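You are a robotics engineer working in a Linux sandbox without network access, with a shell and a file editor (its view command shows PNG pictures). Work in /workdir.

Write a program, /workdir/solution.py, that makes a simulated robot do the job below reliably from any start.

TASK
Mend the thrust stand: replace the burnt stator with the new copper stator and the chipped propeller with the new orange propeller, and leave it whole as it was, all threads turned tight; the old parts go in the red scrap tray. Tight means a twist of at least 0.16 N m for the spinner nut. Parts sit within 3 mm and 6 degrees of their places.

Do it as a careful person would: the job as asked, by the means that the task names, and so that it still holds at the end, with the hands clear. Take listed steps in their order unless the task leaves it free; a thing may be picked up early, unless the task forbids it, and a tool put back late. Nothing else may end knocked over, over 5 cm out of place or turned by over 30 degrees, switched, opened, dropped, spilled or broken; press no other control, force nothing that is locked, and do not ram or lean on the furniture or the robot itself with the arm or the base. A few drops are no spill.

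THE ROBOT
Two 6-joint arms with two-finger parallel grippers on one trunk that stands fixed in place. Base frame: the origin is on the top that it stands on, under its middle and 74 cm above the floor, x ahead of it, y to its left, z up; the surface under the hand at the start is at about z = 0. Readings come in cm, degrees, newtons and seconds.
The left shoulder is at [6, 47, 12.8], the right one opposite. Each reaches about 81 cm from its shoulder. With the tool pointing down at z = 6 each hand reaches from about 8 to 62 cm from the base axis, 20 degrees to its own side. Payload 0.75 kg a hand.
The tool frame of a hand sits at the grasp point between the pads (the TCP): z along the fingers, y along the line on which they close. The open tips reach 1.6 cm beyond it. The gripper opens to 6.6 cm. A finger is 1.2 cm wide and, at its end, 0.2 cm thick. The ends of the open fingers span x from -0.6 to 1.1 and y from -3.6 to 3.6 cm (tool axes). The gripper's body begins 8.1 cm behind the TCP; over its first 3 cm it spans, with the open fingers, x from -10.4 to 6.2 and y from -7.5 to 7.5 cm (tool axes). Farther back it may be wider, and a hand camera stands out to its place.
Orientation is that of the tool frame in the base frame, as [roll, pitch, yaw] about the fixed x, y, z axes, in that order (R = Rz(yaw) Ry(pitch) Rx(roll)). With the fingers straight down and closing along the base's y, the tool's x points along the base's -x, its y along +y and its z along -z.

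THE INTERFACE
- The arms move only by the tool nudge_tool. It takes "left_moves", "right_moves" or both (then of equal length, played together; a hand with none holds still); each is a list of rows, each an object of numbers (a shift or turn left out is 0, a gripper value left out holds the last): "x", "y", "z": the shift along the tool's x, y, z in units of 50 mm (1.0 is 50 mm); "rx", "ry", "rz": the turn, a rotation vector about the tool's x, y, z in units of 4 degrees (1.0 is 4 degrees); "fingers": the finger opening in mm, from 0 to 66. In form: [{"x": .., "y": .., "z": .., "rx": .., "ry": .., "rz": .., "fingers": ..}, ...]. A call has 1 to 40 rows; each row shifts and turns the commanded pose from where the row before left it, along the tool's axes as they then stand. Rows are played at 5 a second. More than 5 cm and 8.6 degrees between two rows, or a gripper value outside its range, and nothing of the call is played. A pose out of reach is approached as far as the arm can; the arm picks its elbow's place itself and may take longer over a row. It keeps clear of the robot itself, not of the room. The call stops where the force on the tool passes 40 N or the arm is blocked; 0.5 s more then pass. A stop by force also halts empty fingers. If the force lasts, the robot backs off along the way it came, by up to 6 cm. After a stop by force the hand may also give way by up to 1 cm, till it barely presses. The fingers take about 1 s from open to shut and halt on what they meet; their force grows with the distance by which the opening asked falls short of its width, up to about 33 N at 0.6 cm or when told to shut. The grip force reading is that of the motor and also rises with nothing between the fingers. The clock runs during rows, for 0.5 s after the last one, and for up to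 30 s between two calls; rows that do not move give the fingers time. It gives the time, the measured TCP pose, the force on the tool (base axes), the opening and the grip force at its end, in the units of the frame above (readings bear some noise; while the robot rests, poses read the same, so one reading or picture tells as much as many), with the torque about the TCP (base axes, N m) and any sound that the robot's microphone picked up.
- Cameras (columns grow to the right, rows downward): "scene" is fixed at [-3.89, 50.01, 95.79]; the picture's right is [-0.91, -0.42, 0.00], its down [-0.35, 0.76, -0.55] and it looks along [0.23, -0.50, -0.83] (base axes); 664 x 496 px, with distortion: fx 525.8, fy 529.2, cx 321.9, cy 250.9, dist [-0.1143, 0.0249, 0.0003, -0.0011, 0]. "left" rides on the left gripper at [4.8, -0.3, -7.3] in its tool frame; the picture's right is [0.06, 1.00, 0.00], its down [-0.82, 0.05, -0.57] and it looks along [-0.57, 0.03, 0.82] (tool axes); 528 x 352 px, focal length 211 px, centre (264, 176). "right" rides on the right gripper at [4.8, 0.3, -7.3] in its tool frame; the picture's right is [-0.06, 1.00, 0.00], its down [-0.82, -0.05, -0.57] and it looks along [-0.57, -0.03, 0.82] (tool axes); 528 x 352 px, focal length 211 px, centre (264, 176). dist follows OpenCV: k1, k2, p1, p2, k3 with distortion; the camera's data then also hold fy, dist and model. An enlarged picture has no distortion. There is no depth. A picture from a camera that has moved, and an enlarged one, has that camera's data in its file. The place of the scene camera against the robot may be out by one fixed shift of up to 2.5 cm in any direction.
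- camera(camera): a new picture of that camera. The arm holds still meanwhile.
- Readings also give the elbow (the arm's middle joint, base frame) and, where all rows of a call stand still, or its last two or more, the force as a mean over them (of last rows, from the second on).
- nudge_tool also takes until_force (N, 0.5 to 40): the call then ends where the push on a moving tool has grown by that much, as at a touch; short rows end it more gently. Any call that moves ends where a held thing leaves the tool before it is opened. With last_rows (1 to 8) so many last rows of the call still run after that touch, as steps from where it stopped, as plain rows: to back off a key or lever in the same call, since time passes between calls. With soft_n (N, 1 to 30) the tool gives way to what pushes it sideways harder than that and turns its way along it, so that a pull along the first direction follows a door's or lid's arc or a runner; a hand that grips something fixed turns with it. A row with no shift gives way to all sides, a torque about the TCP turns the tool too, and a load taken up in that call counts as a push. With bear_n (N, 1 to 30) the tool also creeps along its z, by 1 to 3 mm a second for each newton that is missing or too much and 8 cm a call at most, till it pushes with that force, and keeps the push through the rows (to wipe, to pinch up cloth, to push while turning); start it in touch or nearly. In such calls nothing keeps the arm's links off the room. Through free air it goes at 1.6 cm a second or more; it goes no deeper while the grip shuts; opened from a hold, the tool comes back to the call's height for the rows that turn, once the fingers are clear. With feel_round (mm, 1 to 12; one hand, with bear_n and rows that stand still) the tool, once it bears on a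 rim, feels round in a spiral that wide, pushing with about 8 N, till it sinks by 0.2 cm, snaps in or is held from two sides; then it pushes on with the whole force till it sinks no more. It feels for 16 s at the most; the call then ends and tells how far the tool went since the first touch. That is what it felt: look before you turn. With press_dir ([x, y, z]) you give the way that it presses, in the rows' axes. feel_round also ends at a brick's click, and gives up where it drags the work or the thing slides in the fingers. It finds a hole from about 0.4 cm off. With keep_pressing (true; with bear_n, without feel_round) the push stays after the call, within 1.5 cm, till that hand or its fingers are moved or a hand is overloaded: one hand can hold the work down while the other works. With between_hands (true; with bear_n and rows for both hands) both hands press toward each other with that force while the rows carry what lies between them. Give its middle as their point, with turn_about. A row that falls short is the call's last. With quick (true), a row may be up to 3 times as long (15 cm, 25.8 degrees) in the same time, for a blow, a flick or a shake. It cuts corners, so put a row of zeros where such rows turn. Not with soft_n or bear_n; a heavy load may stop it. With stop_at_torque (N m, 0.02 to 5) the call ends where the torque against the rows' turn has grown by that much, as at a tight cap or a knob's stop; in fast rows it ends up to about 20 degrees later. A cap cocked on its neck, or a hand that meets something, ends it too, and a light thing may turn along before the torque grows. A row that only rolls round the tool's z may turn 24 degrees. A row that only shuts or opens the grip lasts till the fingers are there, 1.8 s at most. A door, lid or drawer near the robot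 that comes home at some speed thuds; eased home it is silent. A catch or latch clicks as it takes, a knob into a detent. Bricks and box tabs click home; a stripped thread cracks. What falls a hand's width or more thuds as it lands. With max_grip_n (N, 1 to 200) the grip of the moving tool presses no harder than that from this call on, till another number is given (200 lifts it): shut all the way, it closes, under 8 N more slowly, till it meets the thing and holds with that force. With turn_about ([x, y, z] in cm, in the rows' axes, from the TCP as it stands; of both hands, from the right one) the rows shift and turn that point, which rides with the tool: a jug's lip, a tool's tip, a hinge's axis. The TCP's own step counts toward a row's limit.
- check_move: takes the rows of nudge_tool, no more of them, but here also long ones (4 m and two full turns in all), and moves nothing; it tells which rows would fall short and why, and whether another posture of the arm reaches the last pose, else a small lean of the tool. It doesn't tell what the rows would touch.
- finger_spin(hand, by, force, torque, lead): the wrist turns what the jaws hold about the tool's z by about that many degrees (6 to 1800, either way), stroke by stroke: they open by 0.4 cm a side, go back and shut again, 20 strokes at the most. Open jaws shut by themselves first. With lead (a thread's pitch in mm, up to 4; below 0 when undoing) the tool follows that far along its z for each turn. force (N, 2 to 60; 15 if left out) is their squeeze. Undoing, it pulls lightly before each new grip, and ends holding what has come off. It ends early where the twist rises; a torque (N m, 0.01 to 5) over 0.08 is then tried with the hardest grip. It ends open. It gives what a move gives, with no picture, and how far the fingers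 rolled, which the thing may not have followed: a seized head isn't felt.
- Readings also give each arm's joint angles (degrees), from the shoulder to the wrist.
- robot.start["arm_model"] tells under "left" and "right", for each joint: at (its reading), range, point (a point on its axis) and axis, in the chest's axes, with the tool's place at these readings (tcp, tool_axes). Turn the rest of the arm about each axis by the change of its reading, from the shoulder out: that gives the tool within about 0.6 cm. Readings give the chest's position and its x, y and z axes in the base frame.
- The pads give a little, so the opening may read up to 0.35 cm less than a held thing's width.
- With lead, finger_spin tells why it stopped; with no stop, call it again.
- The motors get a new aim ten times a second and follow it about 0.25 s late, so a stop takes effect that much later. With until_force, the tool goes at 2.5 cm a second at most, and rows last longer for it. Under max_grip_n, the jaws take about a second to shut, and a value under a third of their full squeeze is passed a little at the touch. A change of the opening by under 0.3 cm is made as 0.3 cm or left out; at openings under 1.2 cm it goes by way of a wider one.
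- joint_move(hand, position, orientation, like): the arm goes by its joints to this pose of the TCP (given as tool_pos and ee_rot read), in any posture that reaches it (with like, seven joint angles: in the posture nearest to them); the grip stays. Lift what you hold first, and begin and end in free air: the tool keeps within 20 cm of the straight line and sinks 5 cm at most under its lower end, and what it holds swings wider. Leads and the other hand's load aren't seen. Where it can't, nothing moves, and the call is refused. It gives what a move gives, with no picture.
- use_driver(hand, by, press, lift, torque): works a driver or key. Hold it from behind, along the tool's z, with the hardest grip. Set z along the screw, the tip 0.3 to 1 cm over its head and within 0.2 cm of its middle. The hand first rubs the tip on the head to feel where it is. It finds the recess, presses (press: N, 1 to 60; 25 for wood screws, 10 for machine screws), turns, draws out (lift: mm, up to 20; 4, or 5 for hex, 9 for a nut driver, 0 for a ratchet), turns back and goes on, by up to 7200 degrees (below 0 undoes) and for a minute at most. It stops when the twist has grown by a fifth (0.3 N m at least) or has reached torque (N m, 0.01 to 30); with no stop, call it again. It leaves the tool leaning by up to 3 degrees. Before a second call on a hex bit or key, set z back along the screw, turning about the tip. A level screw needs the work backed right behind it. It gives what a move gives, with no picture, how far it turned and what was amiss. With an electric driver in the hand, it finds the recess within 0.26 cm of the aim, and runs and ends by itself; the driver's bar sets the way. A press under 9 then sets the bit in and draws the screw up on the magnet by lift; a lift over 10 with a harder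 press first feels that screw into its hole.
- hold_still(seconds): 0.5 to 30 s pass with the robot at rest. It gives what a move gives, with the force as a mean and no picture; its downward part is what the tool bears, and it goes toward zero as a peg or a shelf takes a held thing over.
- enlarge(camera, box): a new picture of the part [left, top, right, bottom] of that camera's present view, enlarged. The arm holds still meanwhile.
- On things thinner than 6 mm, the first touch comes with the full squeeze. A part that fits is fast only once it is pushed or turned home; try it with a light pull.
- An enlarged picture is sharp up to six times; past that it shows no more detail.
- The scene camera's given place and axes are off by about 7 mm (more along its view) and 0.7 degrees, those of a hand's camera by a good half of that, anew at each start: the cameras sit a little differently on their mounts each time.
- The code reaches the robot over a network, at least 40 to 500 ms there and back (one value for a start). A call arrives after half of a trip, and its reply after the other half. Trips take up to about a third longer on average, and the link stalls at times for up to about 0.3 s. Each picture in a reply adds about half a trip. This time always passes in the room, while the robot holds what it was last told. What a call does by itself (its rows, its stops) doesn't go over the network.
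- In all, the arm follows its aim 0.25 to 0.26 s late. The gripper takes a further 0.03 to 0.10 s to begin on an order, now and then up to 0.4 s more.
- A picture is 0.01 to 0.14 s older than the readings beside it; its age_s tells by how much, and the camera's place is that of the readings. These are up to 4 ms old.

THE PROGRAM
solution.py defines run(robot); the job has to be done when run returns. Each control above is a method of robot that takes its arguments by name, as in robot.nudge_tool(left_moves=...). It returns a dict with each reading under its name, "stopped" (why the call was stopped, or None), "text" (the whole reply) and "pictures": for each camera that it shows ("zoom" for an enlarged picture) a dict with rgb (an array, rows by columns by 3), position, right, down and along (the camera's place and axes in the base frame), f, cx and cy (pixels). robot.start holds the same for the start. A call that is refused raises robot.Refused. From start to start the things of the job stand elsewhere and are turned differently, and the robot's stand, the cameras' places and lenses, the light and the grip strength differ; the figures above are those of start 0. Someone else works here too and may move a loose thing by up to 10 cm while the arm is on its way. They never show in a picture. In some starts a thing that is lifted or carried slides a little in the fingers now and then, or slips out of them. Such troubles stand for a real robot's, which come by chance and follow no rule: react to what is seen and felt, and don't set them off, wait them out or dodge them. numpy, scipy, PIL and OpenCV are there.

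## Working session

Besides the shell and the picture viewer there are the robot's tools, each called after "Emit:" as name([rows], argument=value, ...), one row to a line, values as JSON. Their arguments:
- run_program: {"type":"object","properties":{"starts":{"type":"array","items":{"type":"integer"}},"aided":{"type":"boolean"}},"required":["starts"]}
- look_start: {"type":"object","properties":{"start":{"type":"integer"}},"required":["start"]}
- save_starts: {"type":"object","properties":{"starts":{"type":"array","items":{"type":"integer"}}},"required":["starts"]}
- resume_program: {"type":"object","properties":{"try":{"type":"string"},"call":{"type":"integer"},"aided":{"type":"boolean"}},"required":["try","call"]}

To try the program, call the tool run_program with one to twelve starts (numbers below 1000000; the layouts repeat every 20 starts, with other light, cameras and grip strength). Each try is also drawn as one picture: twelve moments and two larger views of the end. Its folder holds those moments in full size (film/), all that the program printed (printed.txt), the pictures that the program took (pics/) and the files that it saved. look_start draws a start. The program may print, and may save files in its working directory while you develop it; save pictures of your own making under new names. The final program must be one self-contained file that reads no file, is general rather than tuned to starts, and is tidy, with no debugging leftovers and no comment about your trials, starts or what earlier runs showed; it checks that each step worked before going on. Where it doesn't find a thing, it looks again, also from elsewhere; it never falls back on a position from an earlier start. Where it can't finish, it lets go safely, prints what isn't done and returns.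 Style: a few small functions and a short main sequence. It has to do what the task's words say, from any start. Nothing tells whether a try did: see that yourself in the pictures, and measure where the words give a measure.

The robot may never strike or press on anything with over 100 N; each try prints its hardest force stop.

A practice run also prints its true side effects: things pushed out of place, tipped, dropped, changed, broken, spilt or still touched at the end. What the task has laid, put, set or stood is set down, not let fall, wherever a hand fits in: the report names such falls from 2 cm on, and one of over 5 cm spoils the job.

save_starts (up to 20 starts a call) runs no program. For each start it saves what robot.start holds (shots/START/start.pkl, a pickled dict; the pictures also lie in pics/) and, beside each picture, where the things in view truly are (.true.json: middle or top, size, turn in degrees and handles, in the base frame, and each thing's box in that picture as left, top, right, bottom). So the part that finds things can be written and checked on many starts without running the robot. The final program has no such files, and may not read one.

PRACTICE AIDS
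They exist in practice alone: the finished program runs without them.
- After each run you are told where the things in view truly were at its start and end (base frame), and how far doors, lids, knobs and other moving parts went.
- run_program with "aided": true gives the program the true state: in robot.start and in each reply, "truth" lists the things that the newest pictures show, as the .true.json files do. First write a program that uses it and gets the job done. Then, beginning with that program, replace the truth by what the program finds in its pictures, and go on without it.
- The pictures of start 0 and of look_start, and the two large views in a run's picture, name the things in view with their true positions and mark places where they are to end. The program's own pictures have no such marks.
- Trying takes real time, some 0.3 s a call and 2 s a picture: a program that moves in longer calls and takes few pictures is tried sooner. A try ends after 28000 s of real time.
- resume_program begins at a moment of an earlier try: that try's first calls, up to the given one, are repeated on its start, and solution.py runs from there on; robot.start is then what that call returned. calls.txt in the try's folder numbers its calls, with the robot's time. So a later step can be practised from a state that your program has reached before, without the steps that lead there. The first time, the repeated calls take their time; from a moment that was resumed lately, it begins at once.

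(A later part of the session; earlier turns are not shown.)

```bash
cd /workdir && cat src/a_base.py src/b_arm.py
```

```text
"""Mends the thrust stand: takes its stack apart, swaps stator and propeller, and builds it up again.

Lengths are in cm and angles in degrees. A pose is a 4 x 4 matrix; that of a part lies in the middle of its foot.
"""
from dataclasses import dataclass, replace
from itertools import product
from typing import Callable

import cv2
import numpy as np
from numpy.linalg import inv, norm
from scipy.optimize import least_squares, minimize


class Failed(Exception):
    """A step cannot be done."""


class Slipped(Failed):
    """A part is no longer in the fingers."""


# ---------------------------------------------------------------- geometry

def frame(shift=(0, 0, 0), turn=(0, 0, 0)):
    T = np.eye(4)
    T[:3, :3], T[:3, 3] = cv2.Rodrigues(np.radians(np.array(turn, float)))[0], shift
    return T


def turned(yaw):
    return frame(turn=(0, 0, yaw))


def raised(T, dz):
    return frame((0, 0, dz)) @ T


def turn_of(T):
    return np.degrees(cv2.Rodrigues(np.ascontiguousarray(T[:3, :3]))[0].ravel())


def heading(v):
    return np.degrees(np.arctan2(v[1], v[0]))


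def carry(T, points):
    return np.asarray(points, float) @ T[:3, :3].T + T[:3, 3]


def unit(v):
    return v / (norm(v, axis=-1, keepdims=True) + 1e-9)


def apart(A, B):
    """Distance between two poses as seen from above."""
    return norm(A[:2, 3] - B[:2, 3])


def angle_between(A, B):
    return norm(turn_of(A @ inv(B)))


def pose_of(position, *axes):
    u, _, vt = np.linalg.svd(np.transpose(axes))
    T = frame(position)
    T[:3, :3] = u @ vt
    return T


# ---------------------------------------------------------------- colours

def ratio(rgb, a, b):
    return np.log((rgb[..., a] + 8) / (rgb[..., b] + 8))


def blue(rgb):
    return (ratio(rgb, 2, 0) > 0.45) & (ratio(rgb, 2, 1) > 0.15)


def green(rgb):
    return (ratio(rgb, 1, 0) > 0.4) & (ratio(rgb, 1, 2) > 0.05)


def red(rgb):
    return (ratio(rgb, 0, 1) > 0.55) & (ratio(rgb, 1, 2) < 0.3)


def orange(rgb):
    return (ratio(rgb, 0, 1) > 0.25) & (ratio(rgb, 1, 2) > 0.35)


def grey(rgb):
    return (abs(ratio(rgb, 0, 1)) < 0.3) & (abs(ratio(rgb, 1, 2)) < 0.35)


def dark(rgb):
    return grey(rgb) & (rgb.max(-1) < 110)


def bare(rgb):
    """The pixels of a picture that show the empty table: wide, even patches of its beige."""
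    smooth = cv2.GaussianBlur(np.log(rgb + 12), (0, 0), 1.0)
    even = np.hypot(*np.gradient(smooth, axis=(0, 1))).max(-1) < 0.025
    tint = np.dstack([ratio(rgb, 0, 1), ratio(rgb, 1, 2)])
    beige = even & grey(rgb) & (rgb.max(-1) > 80) & (tint.sum(-1) > 0.05)
    if beige.sum() < 1000:
        return np.zeros_like(beige)
    usual = np.median(tint[beige], axis=0)
    _, labels, stats, _ = cv2.connectedComponentsWithStats((even & (rgb.max(-1) > 60)).astype(np.uint8), connectivity=4)
    wide = [i for i in np.flatnonzero(stats[:, 4] > 400) if i and norm(np.median(tint[labels == i], axis=0) - usual) < 0.06]
    return np.isin(labels, wide) & (norm(cv2.blur(tint, (3, 3)) - usual, axis=-1) < 0.14)


# ---------------------------------------------------------------- shapes

ALL, NEAR, FAR = (-180, 180), (-70, 70), (110, 250)  # arcs of a rim, counted from the side that faces the camera
PLATE = np.array([6.5, 10.5, 0.7])  # half width, half length and height of the stand's plate
TRAY = np.array([8.5, 14.0, 0.4])  # half width, half length and floor height of the tray
SHAFT_TOP = 14.2
SHAFT_RIMS = [(0.29, SHAFT_TOP, ALL), (0.4, 14.0, ALL)]
MOUNT_RIMS = [(2.39, 6.54, ALL), (2.39, 6.03, NEAR)]
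TUBE_TOP, THREAD_TOP, PITCH = 9.5, 14.0, 0.125


def joined(curves):
    return [np.vstack(c) for c in zip(*curves)]


def segment(a, b, n):
    a, b = np.array(a, float), np.array(b, float)
    return np.linspace(a, b, n + 2)[1:-1], np.tile(b - a, (n, 1))


def rim_outline(rims, eye):
    """Points and tangents of rims (radius, height, arc) round the z axis, for a camera at eye."""
    curves = []
    for r, z, (first, last) in rims:
        a = np.radians(heading(eye) + np.linspace(first, last, int((last - first) / 15 * (1 + r)), endpoint=False))
        curves.append((np.c_[r * np.cos(a), r * np.sin(a), z + 0 * a], np.c_[-np.sin(a), np.cos(a), 0 * a]))
    return joined(curves)


def dome_outline(eye):
    """The far contour of the spinner nut's dome."""
    t = np.sin(np.linspace(0, 1.5, 300))
    r, z = 1.327 * (1 - t ** 1.9) ** 0.6, 1.39 + 2.01 * t
    a = np.radians(np.linspace(95, 265, 48))
    facing = np.gradient(z) * (norm(eye[:2]) * np.cos(a)[:, None] - r) - np.gradient(r) * (eye[2] - z)
    k, a = (facing > 0).argmax(1), a + np.radians(heading(eye))
    points = np.c_[r[k] * np.cos(a), r[k] * np.sin(a), z[k]]
    return points, np.gradient(points, axis=0)


def plate_outline(eye):
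    corners = PLATE * [(1, 1, 1), (-1, 1, 1), (-1, -1, 1), (1, -1, 1), (1, 1, 1)]
    sides = []
    for a, b in zip(corners, corners[1:]):
        drop = [0, 0, PLATE[2] * (np.cross(b - a, eye - a)[2] < 0)]
        sides.append(segment(a - drop, b - drop, 50))
    return joined(sides)


def finger_outline(gap):
    corners = np.array([(1.09, 0.84, 0.18), (0.79, 0.18, 1.68), (0.79, 0, 1.68), (-0.19, 0, 1.65), (-1.11, 0.25, -0.85)])
    curves = []
    for s in (-1, 1):
        p = (corners + [0, gap / 2, 0]) * [1, s, 1]
        curves += [segment(*(p[i], p[i + 1])[::s], 12) for i in (0, 2, 3)]
    return joined(curves)


def bored(radius, height, bore, foot=True):
    """The rims of a chamfered disc with a hole."""
    rims = [(radius, height - 0.06, ALL), (radius - 0.06, height, NEAR), (bore, height - 0.06, ALL), (bore + 0.06, height, FAR)]
    return rims + [(radius, 0.06, NEAR)] * foot


@dataclass(eq=False)
class Part:
    name: str
    seat: float  # height of its foot on the stand
    height: float
    width: float  # where the fingers take it
    grip: float  # height of the fingertips over its foot
    rims: list
    colour: Callable
    face: float  # a radius at which its top shows that colour
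    fold: int = 0  # how often its looks repeat in a turn; 0 if it is plain
    marks: tuple = ()  # the radii at which that shows
    blade: float = 0.0  # how far it reaches along its x
    hollow: float = 0.0  # how far over its foot the hole for the shaft begins
    domed: bool = False

    def outline(self, eye):
        return joined([rim_outline(self.rims, eye)] + ([dome_outline(eye)] if self.domed else []))

    @property
    def half(self):
        """Half its extent along its x and y."""
        return np.array([max(self.blade, self.width / 2), self.width / 2])

    def spine(self, pose):
        """Points along the part as it lies at a pose."""
        return carry(pose, [(x, 0, self.height) for x in np.linspace(-self.blade, self.blade, int(self.blade) * 2 + 1)])


NUT = Part("spinner nut", 13.2, 3.4, 2.8, 0.45, [(1.395, 1.37, (-80, 80)), (1.327, 1.39, (-80, 80)), (1.39, 0.05, NEAR)], grey, 0.3, domed=True)
WASHER = Part("red prop washer", 12.4, 0.7, 2.8, 0.2, bored(1.392, 0.7, 0.44), red, 0.9)
OLD_PROP = Part("chipped propeller", 11.3, 1.1, 2.0, 0.35, bored(0.994, 1.1, 0.44), dark, 0.75, 2, (4, 5, 6, 7, 8), blade=11.4)
HUB = Part("knurled drive hub", 10.1, 1.2, 2.4, 0.3, bored(1.193, 1.2, 0.44), grey, 0.8)
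BELL = Part("motor bell", 6.8, 3.3, 5.2, 1.6, bored(2.585, 3.3, 0.44, False), green, 1.0, 6, (1.55, 1.7, 1.85), hollow=2.9)
OLD_STATOR = Part("burnt stator", 6.6, 2.4, 4.2, 1.0, bored(1.093, 2.4, 0.745, False), dark, 1.5, 12)
NEW_PROP = replace(OLD_PROP, name="new orange propeller", colour=orange)
NEW_STATOR = replace(OLD_STATOR, name="new copper stator", colour=orange, marks=(1.4, 1.55, 1.7))


# ---------------------------------------------------------------- pictures

class View:
    """A picture of a hand camera, with the joint angles and the camera's pose at which it was taken."""

    def __init__(self, picture, q, pose):
        self.rgb, self.q, self.pose = picture["rgb"].astype(np.float32), q, pose
        self.f, self.centre = picture["f"], np.array([picture["cx"], picture["cy"]]) - 0.5

    def project(self, points, pose=None):
        d = carry(inv(self.pose if pose is None else pose), points)
        return self.centre + self.f * d[..., :2] / np.maximum(d[..., 2:], 1e-3)

    def sample(self, uv, image=None):
        uv, image = uv.astype(np.float32), self.rgb if image is None else image.astype(np.float32)
        return cv2.remap(image, uv[..., 0], uv[..., 1], cv2.INTER_LINEAR)

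    def shows(self, mask, points):
        """Whether a mask over the picture is set at these points of the room (rows by columns by 3)."""
        return self.sample(self.project(points), mask) > 0.5

    def edges(self, points, tangents, reach, test, pose):
        """The strongest edges that pass a colour test across an outline: its points, their pixels and the normals."""
        uv = self.project(points, pose)
        t = unit(self.project(points + 0.01 * tangents, pose) - uv)
        normal = np.stack([-t[:, 1], t[:, 0]], 1)
        s = np.arange(-reach - 3, reach + 3.01, 0.5)
        across = uv[:, None] + normal[:, None] * s[:, None]
        line, within = self.sample(across), self.sample(across, np.ones(self.rgb.shape[:2])) > 0.99
        inner, outer = line[:, :-12], line[:, 12:]
        slope = ((line[:, 7:-5] - line[:, 5:-7]) * unit(outer - inner)).sum(-1)
        score = slope * (test(inner, outer) & within[:, :-12] & within[:, 12:])
        i, k = np.arange(len(uv)), np.clip(score.argmax(1), 1, score.shape[1] - 2)
        a, b, c = slope[i, k - 1], slope[i, k], slope[i, k + 1]
        ok = (score[i, k] > 8) & (b >= a) & (b >= c)
        found = uv + normal * (s[k + 6] + 0.25 * (a - c) / np.minimum(a - 2 * b + c, -1e-6))[:, None]
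        return points[ok], found[ok], normal[ok]

    def misfit(self, edges, pose):
        points, found, normal = edges
        return ((self.project(points, pose) - found) * normal).sum(1)

    def fit_camera(self, pose, outline, test, spread):
        """The camera's pose that lays an outline on the picture's edges, and those edges (None if it does not fit)."""
        x = np.zeros(6)
        moved = lambda x: pose @ frame(x[:3], x[3:])
        for reach in (40, 25, 12, 6, 3, 2):
            edges = self.edges(*outline(moved(x)[:3, 3]), reach, test, moved(x))
            x = least_squares(lambda x: np.r_[self.misfit(edges, moved(x)), 0.5 * x / spread], x, loss="cauchy", f_scale=reach / 4).x
        fits = len(edges[0]) >= 45 and np.median(abs(self.misfit(edges, moved(x)))) < 0.5
        return moved(x), edges if fits else None

    def edge_field(self, sigma):
        """The edges' directions as doubled angles, each weighted by how much it stands out from its surroundings."""
        gy, gx = np.gradient(cv2.GaussianBlur(self.rgb, (0, 0), sigma) * sigma, axis=(0, 1))
        xx, yy, xy = (gx * gx).sum(-1), (gy * gy).sum(-1), (gx * gy).sum(-1)
        around = xx + yy + 2 * cv2.GaussianBlur(xx + yy, (0, 0), 2 * sigma + 2) + 6
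        return (1.6 * np.dstack([xx - yy, 2 * xy]) / around[..., None]).astype(np.float32)

    def agreement(self, field, curve, pose, shifts=np.zeros((1, 3))):
        """How well an outline at a pose follows the picture's edges, for each shift of it."""
        points = carry(pose, curve[0])
        t = unit(self.project(carry(pose, curve[0] + 0.01 * unit(curve[1]))) - self.project(points))
        expected = np.c_[t[:, 1] ** 2 - t[:, 0] ** 2, -2 * t[:, 0] * t[:, 1]]
        return (self.sample(self.project(points + shifts[:, None]), field) * expected).sum(-1).mean(1)

    def locate(self, outline, pose, span, depth=0.7, tilt=0.0):
        """The pose near a guess at which an outline fits best, and a score; tilt is how far it may well lean."""
        pixels = self.f / norm(pose[:3, 3] - self.pose[:3, 3])
        for step in (max(0.08, span / 20), 0.025):
            curve = outline(carry(inv(pose), self.pose[:3, 3]))
            middle = frame(curve[0].mean(0))
            axes = np.array([pose[:3, 0], pose[:3, 1], 3 * unit((pose @ middle)[:3, 3] - self.pose[:3, 3])])
            field, across = self.edge_field(max(0.7, 0.45 * step * pixels)), np.arange(-span, span + 0.01, step)
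            shifts = np.array(list(product(across, across, np.arange(-depth / 3, depth / 3 + 0.01, step)))) @ axes
            pose = frame(shifts[self.agreement(field, curve, pose, shifts).argmax()]) @ pose
            span, depth = 2 * step, min(depth, 0.45)
        moved = lambda x: frame(0.02 * x[:3] @ axes) @ pose @ middle @ frame(turn=(*x[3:] * tilt, 0)) @ inv(middle)
        cost = lambda x: 0.002 * x[3:] @ x[3:] - self.agreement(field, curve, moved(x))[0]
        best = minimize(cost, np.zeros(5), method="Nelder-Mead", options=dict(initial_simplex=np.eye(6, 5, -1), xatol=0.05))
        return moved(best.x), -best.fun

    def circles(self, colour, pose, radii, z):
        """Where circles round a pose show a colour: the share of the radii, for each degree."""
        a = np.radians(np.arange(360))
        points = np.array([np.c_[r * np.cos(a), r * np.sin(a), z + 0 * a] for r in radii])
        return self.shows(colour(self.rgb), carry(pose, points)).mean(0)

    def twist(self, part, pose):
        """By how much a part is turned against a pose, as far as its looks tell."""
        share = self.circles(part.colour, pose, part.marks, part.height - (0.55 if part.blade else 0.05))
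        return np.angle(share @ np.exp(1j * part.fold * np.radians(np.arange(360))), deg=True) / part.fold

    def recognise(self, part, pose, span, depth=0.7, tilt=0.0):
        """The pose of a part near a guess, or None if neither shape nor colour bear it out."""
        pose, score = self.locate(part.outline, pose, span, depth, tilt)
        coloured = self.circles(part.colour, pose, [part.face], part.height - 0.05).mean()
        return pose if score > 0.36 and coloured > 0.35 else None


# ---------------------------------------------------------------- the arms

TIP = np.array([0.25, 0.0, 1.65])  # the middle between the fingertips, in the tool frame
PLAY = np.array([0.13, 0.9, 0.4, 0.1, 0.17, 0.1])  # how far each joint trails its command
LOW, HIGH = np.array([-170, -70, 27, -120, 15, -168]), np.array([170, 66, 168, 120, 122, 168])
UPPER_ARM, UPRIGHT = 30.6, -11.3  # its length, and the shoulder's angle at which it stands straight up
CRUISE = 18.5  # height of the fingertips on their way
POLE = np.array([(4.5 - 0.33 * z, 0, z) for z in range(9, 60, 2)])  # the middle of the robot's trunk


def tool_at(tips, yaw, lean=0.0):
    """The tool's pose with the fingertips at a point; the camera looks along yaw and the fingers lean that way."""
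    return frame(tips, (0, 0, yaw)) @ frame(turn=(0, 180 - lean, 0)) @ frame(-TIP)


def rows_for(step):
    """The rows for a step of the tool: one, or as many as the limits of a row demand."""
    n = int(max(norm(step[:3, 3]) / 4.8, norm(turn_of(step)) / 8.3)) + 1
    knots = [frame(step[:3, 3] * i / n, turn_of(step) * i / n) for i in range(n + 1)]
    steps = [inv(a) @ b for a, b in zip(knots, knots[1:])]
    return [dict(zip(("x", "y", "z", "rx", "ry", "rz"), np.r_[s[:3, 3] / 5, turn_of(s) / 4].tolist())) for s in steps]


def stated_pose(picture):
    return pose_of(picture["position"], picture["right"], picture["down"], picture["along"])


class Arm:
    """An arm with its camera. Its poses are true ones, as far as calibrate has found the errors of the readings."""

    def __init__(self, robot, side):
        self.robot, self.side, self.sign = robot, side, 1 if side == "left" else -1
        model, chest, used = robot.start["arm_model"][side], np.array(robot.start["chest position"]), [0, 1, 3, 4, 5, 6]
        self.zero, self.points = np.array(model["at"])[used], np.array(model["point"])[used] + chest
        self.axes, self.shoulder = unit(np.array(model["axis"])[used]), self.points[1]
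        self.home = pose_of(model["tcp"] + chest, *model["tool_axes"])
        self.bias, self.bias_equations = np.zeros(3), [np.c_[0.3 * np.eye(3), np.zeros(3)]]
        self.read(robot.start)
        self.aim, self.way = self.q, np.zeros(6)
        self.mount = self.lens = inv(self.forward(self.q)[0]) @ stated_pose(robot.start["pictures"][side])
        self.error, self.plate_views = np.zeros(15), []
        self.elbow_room = 3.5  # how far the elbow may swing out sideways past the shoulder
        self.part = self.held = None  # the part in the fingers and its pose in the tool frame

    # kinematics

    def forward(self, q):
        """The tool's pose as it is read at these joint angles, and its Jacobian."""
        T, axes, points = np.eye(4), [], []
        for axis, point, angle in zip(self.axes, self.points, q - self.zero):
            axes.append(T[:3, :3] @ axis)
            points.append(carry(T, point))
            joint = frame(turn=axis * angle)
            joint[:3, 3] = point - joint[:3, :3] @ point
            T = T @ joint
        T = T @ self.home
        return T, np.vstack([np.radians(np.cross(axes, T[:3, 3] - points)).T, np.transpose(axes)])

    def inverse(self, T, q):
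        for _ in range(25):
            now, J = self.forward(q)
            miss = np.r_[T[:3, 3] - now[:3, 3], turn_of(T @ inv(now))]
            if abs(miss).max() < 1e-3:
                return (q + 180) % 360 - 180
            step = np.linalg.solve(J.T @ J + 1e-5 * np.eye(6), J.T @ miss)
            q = q + step / max(1, abs(step[:5]).max() / 20)
        return None

    def swing(self, T):
        """Maps the fixed shift between the readings of the tool and of its camera to its effect at a pose."""
        return np.eye(3) - T[:3, :3] @ self.home[:3, :3].T

    def read(self, reply):
        roll, pitch, yaw = reply[self.side + "_ee_rot"]
        T = frame(reply[self.side + "_tool_pos"], (0, 0, yaw)) @ frame(turn=(0, pitch, 0)) @ frame(turn=(roll, 0, 0))
        joints = np.delete(reply[self.side + "_joint angles"], 2)
        q = self.inverse(frame(self.swing(T) @ self.bias) @ T, joints)
        self.q, self.gap, self.reply = joints if q is None else q, reply[self.side + "_finger_gap"], reply

    def camera_at(self, q, error=None):
        """The camera's true pose; the error holds offsets of the joints, of the arm's foot and of the camera's mount."""
        e = self.error if error is None else error
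        return frame(e[6:9]) @ self.forward(q + e[:6])[0] @ self.lens @ frame(e[9:12], e[12:])

    def pose(self, q=None):
        return self.camera_at(self.q if q is None else q) @ inv(self.lens)

    def joints_for(self, T, near=None):
        e = self.error
        if near is None:
            out = heading(T[:3, 3] - self.shoulder)
            near = np.array([-self.sign * out, 15, 80, 0, 85, self.sign * (heading(-T[:3, 0]) - out)])
        q = self.inverse(frame(-e[6:9]) @ T @ self.lens @ inv(self.lens @ frame(e[9:12], e[12:])), near)
        return None if q is None else q - e[:6]

    def reach(self, T, swinging=False):
        """The joint angles for a pose, or None if it is out of reach; if swinging, the elbow needs room all round."""
        q = self.joints_for(T) if norm(carry(T, (0, 0, -20)) - self.shoulder) < 63 else None
        if q is None or (q < LOW).any() or (q > HIGH).any():
            return None
        behind = UPPER_ARM * np.sin(np.radians(UPRIGHT - q[1]))
        return q if behind * (1 if swinging else max(0, np.sin(np.radians(q[0])))) < self.elbow_room else None

    def gate(self, T):
        """A pose lifted to the height for travelling, and drawn in or pushed out as far as the reach demands."""
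        tips = carry(T, TIP)
        back, up = unit((self.shoulder - tips) * [1, 1, 0]), [0, 0, max(0, CRUISE - tips[2])]
        for d in sorted(range(-24, 30), key=abs):
            if self.reach(frame(d * back + up) @ T, swinging=True) is not None:
                return frame(d * back + up) @ T
        raise Failed("the %s hand cannot get over a place" % self.side)

    def path_to(self, T, step):
        """Joint angles along the way to a pose, which curves round the shoulder."""
        start, end = self.pose(), self.joints_for(T)
        if end is None:
            raise Failed("the %s hand cannot reach its goal" % self.side)
        n = int(max(norm(T[:3, 3] - start[:3, 3]) / step, abs(end - self.q).max() / 5, norm(turn_of(T @ inv(start))) / 5)) + 1
        a, b = (complex(*(P[:3, 3] - self.shoulder)[:2]) for P in (start, T))
        path = []
        for s in np.arange(1, n + 1) / n:
            q, out = self.q + s * (end - self.q), a * (b / a) ** s
            between = self.pose(q)
            between[:3, 3] = *(self.shoulder[:2] + [out.real, out.imag]), start[2, 3] + s * (T[2, 3] - start[2, 3])
            exact = self.joints_for(between, q)
            path.append(q if exact is None else np.clip(exact, LOW - 4, HIGH + 3))
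        return path

    # motion

    def nudge(self, rows, **options):
        """Plays rows and tells whether they ran to their end."""
        for first in range(0, len(rows), 40):
            self.read(self.robot.nudge_tool(**{self.side + "_moves": rows[first:first + 40]}, **options))
            if self.reply["stopped"]:
                self.aim, self.way = self.q, np.zeros(6)
            if self.part and self.gap < self.part.width - 0.6:
                part, self.part = self.part, None
                raise Slipped("the %s has slipped from the fingers" % part.name)
            if self.reply["stopped"]:
                return False
        return True

    def follow(self, path, free=True):
        """Leads each joint along a path by its play. Through free air, what it falls short is made up next time."""
        rows, last = [], self.q
        for q in path:
            moved = abs(q - last) > 0.02 + PLAY / 4
            self.way, last = np.where(moved, np.sign(q - last), self.way), np.where(moved, q, last)
            aim = q + PLAY * self.way
            rows += rows_for(inv(self.forward(self.aim)[0]) @ self.forward(aim)[0])
            self.aim = aim
        done = self.nudge(rows)
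        if done and free:
            self.aim = self.aim - np.clip(path[-1] - self.q, -1, 1)
        return done

    def move(self, T, step=2.0, free=True):
        return self.follow(self.path_to(T, step), free)

    def rise(self, dz, step=1.0, free=True):
        return self.move(raised(self.pose(), dz), step, free)

    def settle(self, T, within=0.15, sideways=0.08):
        """Comes down on a pose, the last bit slowly, and trims what is left sideways with the wrist alone."""
        for _ in range(5):
            over, off = (self.pose() - T)[2, 3], max(apart(self.pose(), T), angle_between(self.pose(), T) / 5)
            if abs(over) < within and off < 0.3:
                break
            if over < 0 or off > 0.5:
                self.move(raised(T, max(over, 1.2)), 1.0)
            if not 0 < over < 0.8 or off > 0.5:
                self.move(raised(T, 0.5), 0.5)
            self.move(T, 0.1)
        for _ in range(5):
            miss = (carry(T, TIP) - carry(self.pose(), TIP))[:2]
            if norm(miss) < sideways:
                break
            turn = np.clip(0.8 * np.linalg.solve(self.forward(self.q)[1][:2, 3:5], miss), -0.7, 0.7)
            self.follow([self.q + s * np.r_[0, 0, 0, turn, 0] for s in (0.5, 1)])

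    def travel(self, T):
        """Goes up, across and down to a pose; near the trunk it turns only where it has swung clear of it."""
        stops = [T]
        if apart(self.pose(), T) > 1.5 or angle_between(self.pose(), T) > 10:
            start, end = self.gate(self.pose()), self.gate(T)
            stops, line = [start, end, T], np.linspace(start[:3, 3], end[:3, 3], 21)
            away = (line - POLE[5]) * [1, 1, 0]
            if norm(away, axis=1).min() < 18 and (apart(start, end) > 8 or angle_between(start, end) > 30):
                via = line[10] + unit(away[10]) * max(0, 22 - norm(away[10]))
                stops[1:1] = [self.gate(frame(via - S[:3, 3]) @ S) for S in (start, end)]
        for stop in stops:
            if norm((self.pose() - stop)[:3, 3]) > 0.7 or angle_between(self.pose(), stop) > 3:
                if not (self.move(stop) or self.move(stop)):
                    raise Failed("the %s hand is stopped on its way: %s" % (self.side, self.reply["stopped"]))

    def park(self):
        T = self.gate(tool_at((32, 38 * self.sign, 24), 0))
        if apart(self.pose(), T) > 3:
            self.travel(T)

    def roll(self, to, pace=20, **options):
        """Turns the last joint alone, by pace degrees a row, to an angle counted clockwise from its middle."""
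        angle = to + self.sign * self.aim[5]
        n = int(abs(angle) / pace) + 1
        self.aim = np.r_[self.aim[:5], -self.sign * to]
        return self.nudge([{"rz": float(angle / n / 4)}] * n, **options)

    def fingers(self, gap):
        self.part = None
        rows = [{"fingers": float(np.clip(10 * gap, 0, 66))}, {}]
        if not self.nudge(rows):
            self.nudge(rows)

    def shut_on(self, part):
        """Shuts the fingers and tells whether they have met something as wide as the part."""
        self.fingers(0)
        self.part = part if -0.5 < self.gap - part.width < 0.05 else None
        return self.part is part

    # sight

    def look(self, points=None, margin=0.0):
        """A view of all that the camera sees, or enlarged so as to show these points with a margin round them."""
        if points is None:
            picture = self.robot.camera(camera=self.side)["pictures"][self.side]
        else:
            whole = View(self.robot.start["pictures"][self.side], self.q, self.camera_at(self.q))
            size = np.array(whole.rgb.shape[1::-1])
            uv = np.clip(whole.project(points), 0, size)
            pad = margin * whole.f / max(3, carry(inv(whole.pose), points)[:, 2].mean())
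            half = size * np.clip(((np.ptp(uv, axis=0) / 2 + pad) / size).max(), 1 / 12, 1 / 2)
            middle = np.clip((uv.min(0) + uv.max(0)) / 2, half, size - half)
            box = np.r_[middle - half, middle + half].round().astype(int).tolist()
            picture = self.robot.enlarge(camera=self.side, box=box)["pictures"]["zoom"]
        T = stated_pose(picture) @ inv(self.mount)
        self.bias_equations.append(np.c_[self.swing(T), T[:3, 3] - self.reply[self.side + "_tool_pos"]])
        equations = np.vstack(self.bias_equations)
        self.bias = np.linalg.lstsq(equations[:, :3], equations[:, 3], rcond=None)[0]
        q = self.inverse(T, self.q)
        self.q = self.q if q is None else q
        return View(picture, self.q, self.camera_at(self.q))

    def look_at(self, part, pose, margin):
        return self.look(carry(pose, part.outline(carry(inv(pose), self.camera_at(self.q)[:3, 3]))[0]), margin)

    def find_fingers(self):
        """Learns from the fingers' outline how the camera truly sits on the hand; tells whether it has."""
        self.fingers(4.4)
        outline, lens = finger_outline(self.gap), self.mount
        against_light = lambda inner, outer: (inner.max(-1) < 90) & (outer.max(-1) > inner.max(-1) + 35)
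        for margin in (5, 1):
            view = self.look(carry(self.camera_at(self.q) @ inv(lens), outline[0]), margin)
            lens, edges = view.fit_camera(lens, lambda eye: outline, against_light, np.repeat([0.5, 0.15], 3))
        self.lens = self.lens if edges is None else lens
        self.fingers(6.6)
        return edges is not None

    def calibrate(self, view, seen, stand, loose):
        """Fits the errors of the readings to one more view of the stand's plate, which it shows near the pose seen.

        Returns the stand's pose, which is fitted along with them if loose."""
        against_table = lambda inner, outer: blue(inner) & grey(outer) & (ratio(outer, 2, 0) < 0.15) & (outer[..., 0] > inner[..., 0] + 25)
        edges = view.fit_camera(inv(seen) @ view.pose, plate_outline, against_table, np.repeat([1.0, 3.0], 3))[1]
        if edges is None:
            return stand
        self.plate_views.append((view, edges))
        spread = np.r_[1 if loose else 2, 1, 1, 3, 3, 3, [0.5 if loose else 2] * 2, 1, [0.15] * 3, [0.3] * 3, [10 if loose else 1e-3] * 3]
        moved = lambda x: stand @ frame((*x[15:17], 0), (0, 0, x[17]))
        misfit = lambda x: np.concatenate([v.misfit(e, inv(moved(x)) @ self.camera_at(v.q, x[:15])) for v, e in self.plate_views] + [x / spread])
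        x = least_squares(misfit, np.r_[self.error, 0, 0, 0], loss="soft_l1", x_scale=spread, max_nfev=25).x
        self.error = x[:15]
        return moved(x)
```

```bash
cd /workdir && cat src/c_bench.py
```

```text
# ---------------------------------------------------------------- the bench

CELL = 0.5
GRID = np.dstack(np.meshgrid(np.arange(-30, 72, CELL), np.arange(-72, 72, CELL), indexing="ij"))
VIEWPOINTS = [(0, 0, 28), (60, 20, 24), (120, 0, 22), (0, 30, 24), (-60, 20, 24), (-120, 0, 22), (0, -12, 22), (0, 0, 20)]


def mosaic(views, test, z):
    """The cells of the map that pass a colour test in any of the views, taken to lie at height z."""
    cells = np.dstack([GRID, np.full(GRID.shape[:2], z)])
    return np.any([view.shows(test(view.rgb), cells) for view in views], axis=0)


def morph(mask, operation, cells):
    return cv2.morphologyEx(mask.astype(np.uint8), operation, np.ones((cells, cells))) > 0


def depth_in(mask):
    return CELL * cv2.distanceTransform(mask.astype(np.uint8), cv2.DIST_L2, 5)


def covered(pose, half):
    """The cells of the map under a rectangle."""
    return (abs((GRID - pose[:2, 3]) @ pose[:2, :2]) < half[:2]).all(-1)


def patches(views, colour, z, half, bridge=3):
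    """The patches of a colour as (misfit, pose), first those that are of the given size and have bare table round them."""
    table = mosaic(views, bare, 0)
    mask = mosaic(views, lambda rgb: colour(rgb) & ~morph(bare(rgb), cv2.MORPH_DILATE, 3), z)
    count, labels = cv2.connectedComponents(morph(mask, cv2.MORPH_DILATE, bridge).astype(np.uint8))
    found = []
    for i in range(1, count):
        middle, sides, angle = cv2.minAreaRect(GRID[mask & (labels == i)].astype(np.float32))
        misfit = norm(np.log((np.sort(sides) + CELL) / np.sort(2 * half[:2] + CELL)))
        if misfit < 1:
            across = (sides[0] > sides[1]) != (half[0] > half[1])
            pose = frame((*middle, 0), (0, 0, (angle + 90 * across + 90) % 180 - 90))
            around = table[covered(pose, half + 4) & ~covered(pose, half + 1.5)].mean()
            found.append((misfit + 1 - around, pose))
    return sorted(found, key=lambda patch: patch[0])


def clearance(T, gap, balls):
    """How far the hand at a pose stays from obstacles, which are given as balls (x, y, z, radius)."""
    x, y, z = carry(inv(T), balls[:, :3]).T
    up, wide = TIP[2] - z, np.clip(TIP[2] - z, 0, 9)
    fingers = [x - 0.8 - 0.25 * wide, -0.2 - 0.37 * wide - x, abs(y) - gap / 2 - 0.2 - 0.44 * wide, -up]
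    body = [x - 7, -10.4 - x, abs(y) - 7.5, 7.5 - up]
    return (norm(np.maximum([fingers, body], 0), axis=1).min(0) - balls[:, 3]).min()


class Bench:
    """What is known of the table and of the things on it."""

    def __init__(self, robot):
        self.arms = [Arm(robot, "left"), Arm(robot, "right")]
        self.stand = self.tray = self.blocked = None
        self.places = {}

    def use(self, arm):
        for other in self.arms:
            if other is not arm:
                other.park()
        return arm

    def nearest(self, pose):
        return min(self.arms, key=lambda arm: norm(arm.shoulder - pose[:3, 3]))

    def seat(self, part):
        return self.stand @ frame((0, 0, part.seat), (0, 0, 90 if part.blade else 0))

    def on_shaft(self, pose):
        return apart(pose, self.stand) < 1.0 and pose[2, 3] > 6

    def scan(self, arm, side=25):
        """Views of an arm's half of the table, from high up."""
        views = []
        for x, lean in ((41, 0), (30, 0), (19, 0), (8, 0), (-3, 0), (-3, -20)):
            arm.travel(arm.gate(tool_at((x, side * arm.sign, 30), 0, lean)))
            if arm.lens is arm.mount:
                arm.find_fingers()
            views.append(arm.look())
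        arm.park()
        return views

    def calibrate(self, arm, loose):
        """Looks at the stand's plate from all round, to learn the arm's errors."""
        out = heading(self.stand[:3, 3] - arm.shoulder)
        for turn, lean, distance in VIEWPOINTS * 2:
            if len(arm.plate_views) == len(VIEWPOINTS):
                break
            arm.travel(arm.gate(tool_at(self.stand[:3, 3], out + turn, lean) @ frame((0, 0, -distance))))
            known = len(arm.plate_views) > 0
            view = arm.look(carry(self.stand, PLATE * list(product((-1, 1), repeat=3))), 1.5 if known else 6)
            seen = [] if known else [pose for misfit, pose in patches([view], blue, PLATE[2], PLATE, 7) if misfit < 0.8]
            self.stand = arm.calibrate(view, (seen + [self.stand])[0], self.stand, loose)
        if len(arm.plate_views) < 5:
            raise Failed("the %s hand does not see the stand well enough" % arm.side)

    def explore(self):
        """Finds the stand, the tray and the new parts, and maps what else is in the way."""
        for side in (25, 18, 31):
            scans = {arm: self.scan(arm, side) for arm in self.arms}
            plates = sorted((patch for views in scans.values() for patch in patches(views, blue, PLATE[2], PLATE, 7)), key=lambda patch: patch[0])
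            if plates and plates[0][0] < 0.7:
                break
        else:
            raise Failed("the stand is not to be seen")
        self.stand = plates[0][1]
        first = self.nearest(self.stand)
        for arm in sorted(self.arms, key=lambda arm: arm is not first):
            self.calibrate(self.use(arm), arm is first)
            for view in scans[arm]:
                view.pose = arm.camera_at(view.q)
        views = sum(scans.values(), [])
        self.blocked = morph(~mosaic(views, bare, 0), cv2.MORPH_OPEN, 3)
        for arm in self.arms:
            edge = np.percentile(arm.sign * GRID[~self.blocked][:, 1], 99.5)
            arm.elbow_room = max(arm.elbow_room, edge - abs(arm.shoulder[1]) - 7)
        self.tray = patches(views, red, 3, TRAY)[0][1]
        self.places = {part: self.seat(part) for part in (NUT, WASHER, OLD_PROP, HUB, BELL, OLD_STATOR)}
        for part in (NEW_STATOR, NEW_PROP):
            self.find(part, views)
            self.blocked &= ~covered(self.places[part], part.half + 1.5)

    def sightings(self, part, views):
        """Poses at which the views show a patch of a part's colour and size that is no other thing, likeliest first."""
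        found = [pose for _, pose in patches(views, part.colour, part.height / 2, part.half + 0.2)]
        return [pose for pose in found if all(apart(pose, place) > 2 for other, place in self.places.items() if other is not part)]

    def inspect(self, arm, part, pose, span, depth=0.7, tilt=0.0):
        """Where a close look finds a part near a pose, or None."""
        view = arm.look_at(part, pose, span + 0.5)
        pose = view.recognise(part, pose, span, depth, tilt)
        if pose is not None and part.marks and not (part.blade and arm.part):
            view = arm.look(part.spine(pose), 2) if part.blade else view
            pose = pose @ turned(view.twist(part, pose))
        return pose

    def overlook(self, arm, pose, height):
        """Takes the camera over a pose, with the pose's x across the picture."""
        out = heading(pose[:3, 3] - arm.shoulder)
        yaw = out + (heading(pose[:3, 0]) - out) % 180 - 90
        arm.travel(arm.gate(tool_at(pose[:3, 3] + [0, 0, height], yaw)))

    def confirm(self, part, guess):
        """Looks from above whether a part is near a guess, and if so notes its place."""
        arm = self.use(self.nearest(guess))
        arm.fingers(6.6)
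        for _ in range(3):
            self.overlook(arm, guess if part.blade else frame(guess[:3, 3]) @ turned(90 + heading(guess[:3, 3] - arm.shoulder)), CRUISE)
            last, guess = guess, min(self.sightings(part, [arm.look()]), key=lambda pose: apart(pose, guess), default=guess)
            if apart(last, guess) < 2:
                break
        pose = self.inspect(arm, part, guess, 1.6)
        if pose is not None:
            self.places[part] = pose
        return pose is not None

    def find(self, part, views):
        """Finds a part in these views, or else in new ones of the whole table."""
        for side in (25, 18, 31, None):
            if any(self.confirm(part, guess) for guess in self.sightings(part, views)[:3]):
                return
            if side:
                views = sum((self.scan(self.use(arm), side) for arm in self.arms), [])
        raise Failed("the %s is not to be found" % part.name)

    def find_again(self, arm, part):
        """Finds a part that has left its place, looking first where the hand is."""
        arm.fingers(6.6)
        tips, views = carry(arm.pose(), TIP) * [1, 1, 0], []
        out = heading(tips - arm.shoulder)
        for lean in (-18, 0, 18):
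            arm.travel(arm.gate(tool_at(tips + [0, 0, 26], out, lean)))
            views.append(arm.look())
        self.find(part, views)

    def sight(self, arm, top=None):
        """The stand's pose as this hand sees it from where it is, by the shaft and the part on top of the stack."""
        rims = SHAFT_RIMS + [(r, z + top.seat, arc) for r, z, arc in top.rims] if top else SHAFT_RIMS
        outline = lambda eye: rim_outline(rims, eye)
        view = arm.look(carry(self.stand, outline(np.ones(3))[0]), 1.0)
        stand, score = view.locate(outline, self.stand, 0.6, 0.5)
        return (stand if score > 0.25 else None), view

    def obstacles(self, but):
        """All that a hand must keep clear of but one part, as balls (x, y, z, radius)."""
        low = covered(self.stand, PLATE + 2) | covered(self.tray, TRAY + 2)
        heights = np.where(low, 3.0, np.minimum(1 + 3 * depth_in(self.blocked), 30))
        balls = [np.dstack([GRID, heights, 0 * heights])[::2, ::2][self.blocked[::2, ::2]], np.c_[POLE, np.full(len(POLE), 2.3)]]
        for part, pose in self.places.items():
            if part is not but and not (self.on_shaft(pose) and self.on_shaft(self.places[but])):
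                spine = part.spine(pose) - [0, 0, part.width / 4]
                balls.append(np.c_[spine, np.full(len(spine), part.width / 2 + 0.2)])
        return np.vstack(balls)

    def free_spot(self, part, arms):
        """A place on the table for a part: roomy, near the stand and well within reach of these arms."""
        taken = self.blocked | covered(self.stand, PLATE + [0, 1.5, 0])
        for other, pose in self.places.items():
            if other is not part:
                taken = taken | covered(pose, other.half)
        room = depth_in(~taken) - part.blade
        cost = np.maximum(0, 7.5 - room) ** 2 + 0.1 * norm(GRID - self.stand[:2, 3], axis=-1)
        cost += np.maximum(0, 15 - norm(GRID - POLE[0, :2], axis=-1))
        for arm in arms:
            cost += np.maximum(0, abs(norm(GRID - arm.shoulder[:2], axis=-1) - 37) - 12)
        return frame((*GRID[np.unravel_index(cost.argmin(), cost.shape)], 0))

    def plan(self, part, goal, turns, arms):
        """The best arm, grasp (in the part's frame) and goal, which may be turned by any of these angles."""
        start, balls, known = self.places[part], self.obstacles(part), {}

        def strain(arm, pose, grasp):
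            T = pose @ grasp
            key = (arm, (T.round(2) + 0).tobytes())
            if key not in known:
                rise = SHAFT_TOP + 0.8 - pose[2, 3] if self.on_shaft(pose) else part.height + 2
                joints = [arm.reach(T), arm.reach(raised(T, rise))]
                known[key] = np.inf if any(q is None for q in joints) else (
                    0.1 * max(0, 15 - np.minimum(joints - LOW, HIGH - joints).min()) + max(0, 2.5 - clearance(T, part.width + 1.6, balls)) ** 2)
            return known[key]

        best = (np.inf,)
        for arm, lean, yaw in product(arms, (0,) if part.domed else (0, 10, -10, 20, -20, 30, 40), range(0, 360, 180 if part.blade else 30)):
            grasp = tool_at((0, 0, part.grip + 0.54 * np.sin(np.radians(abs(lean)))), yaw, lean) @ frame((0.15 * part.domed, 0, 0))
            for turn in turns if strain(arm, start, grasp) + 0.08 * abs(lean) < best[0] else ():
                cost = strain(arm, start, grasp) + strain(arm, goal @ turned(turn), grasp) + 0.08 * abs(lean) + 0.2 * (turn != 0)
                best = min(best, (cost, arm, grasp, goal @ turned(turn)), key=lambda option: option[0])
        return best[1:]
```

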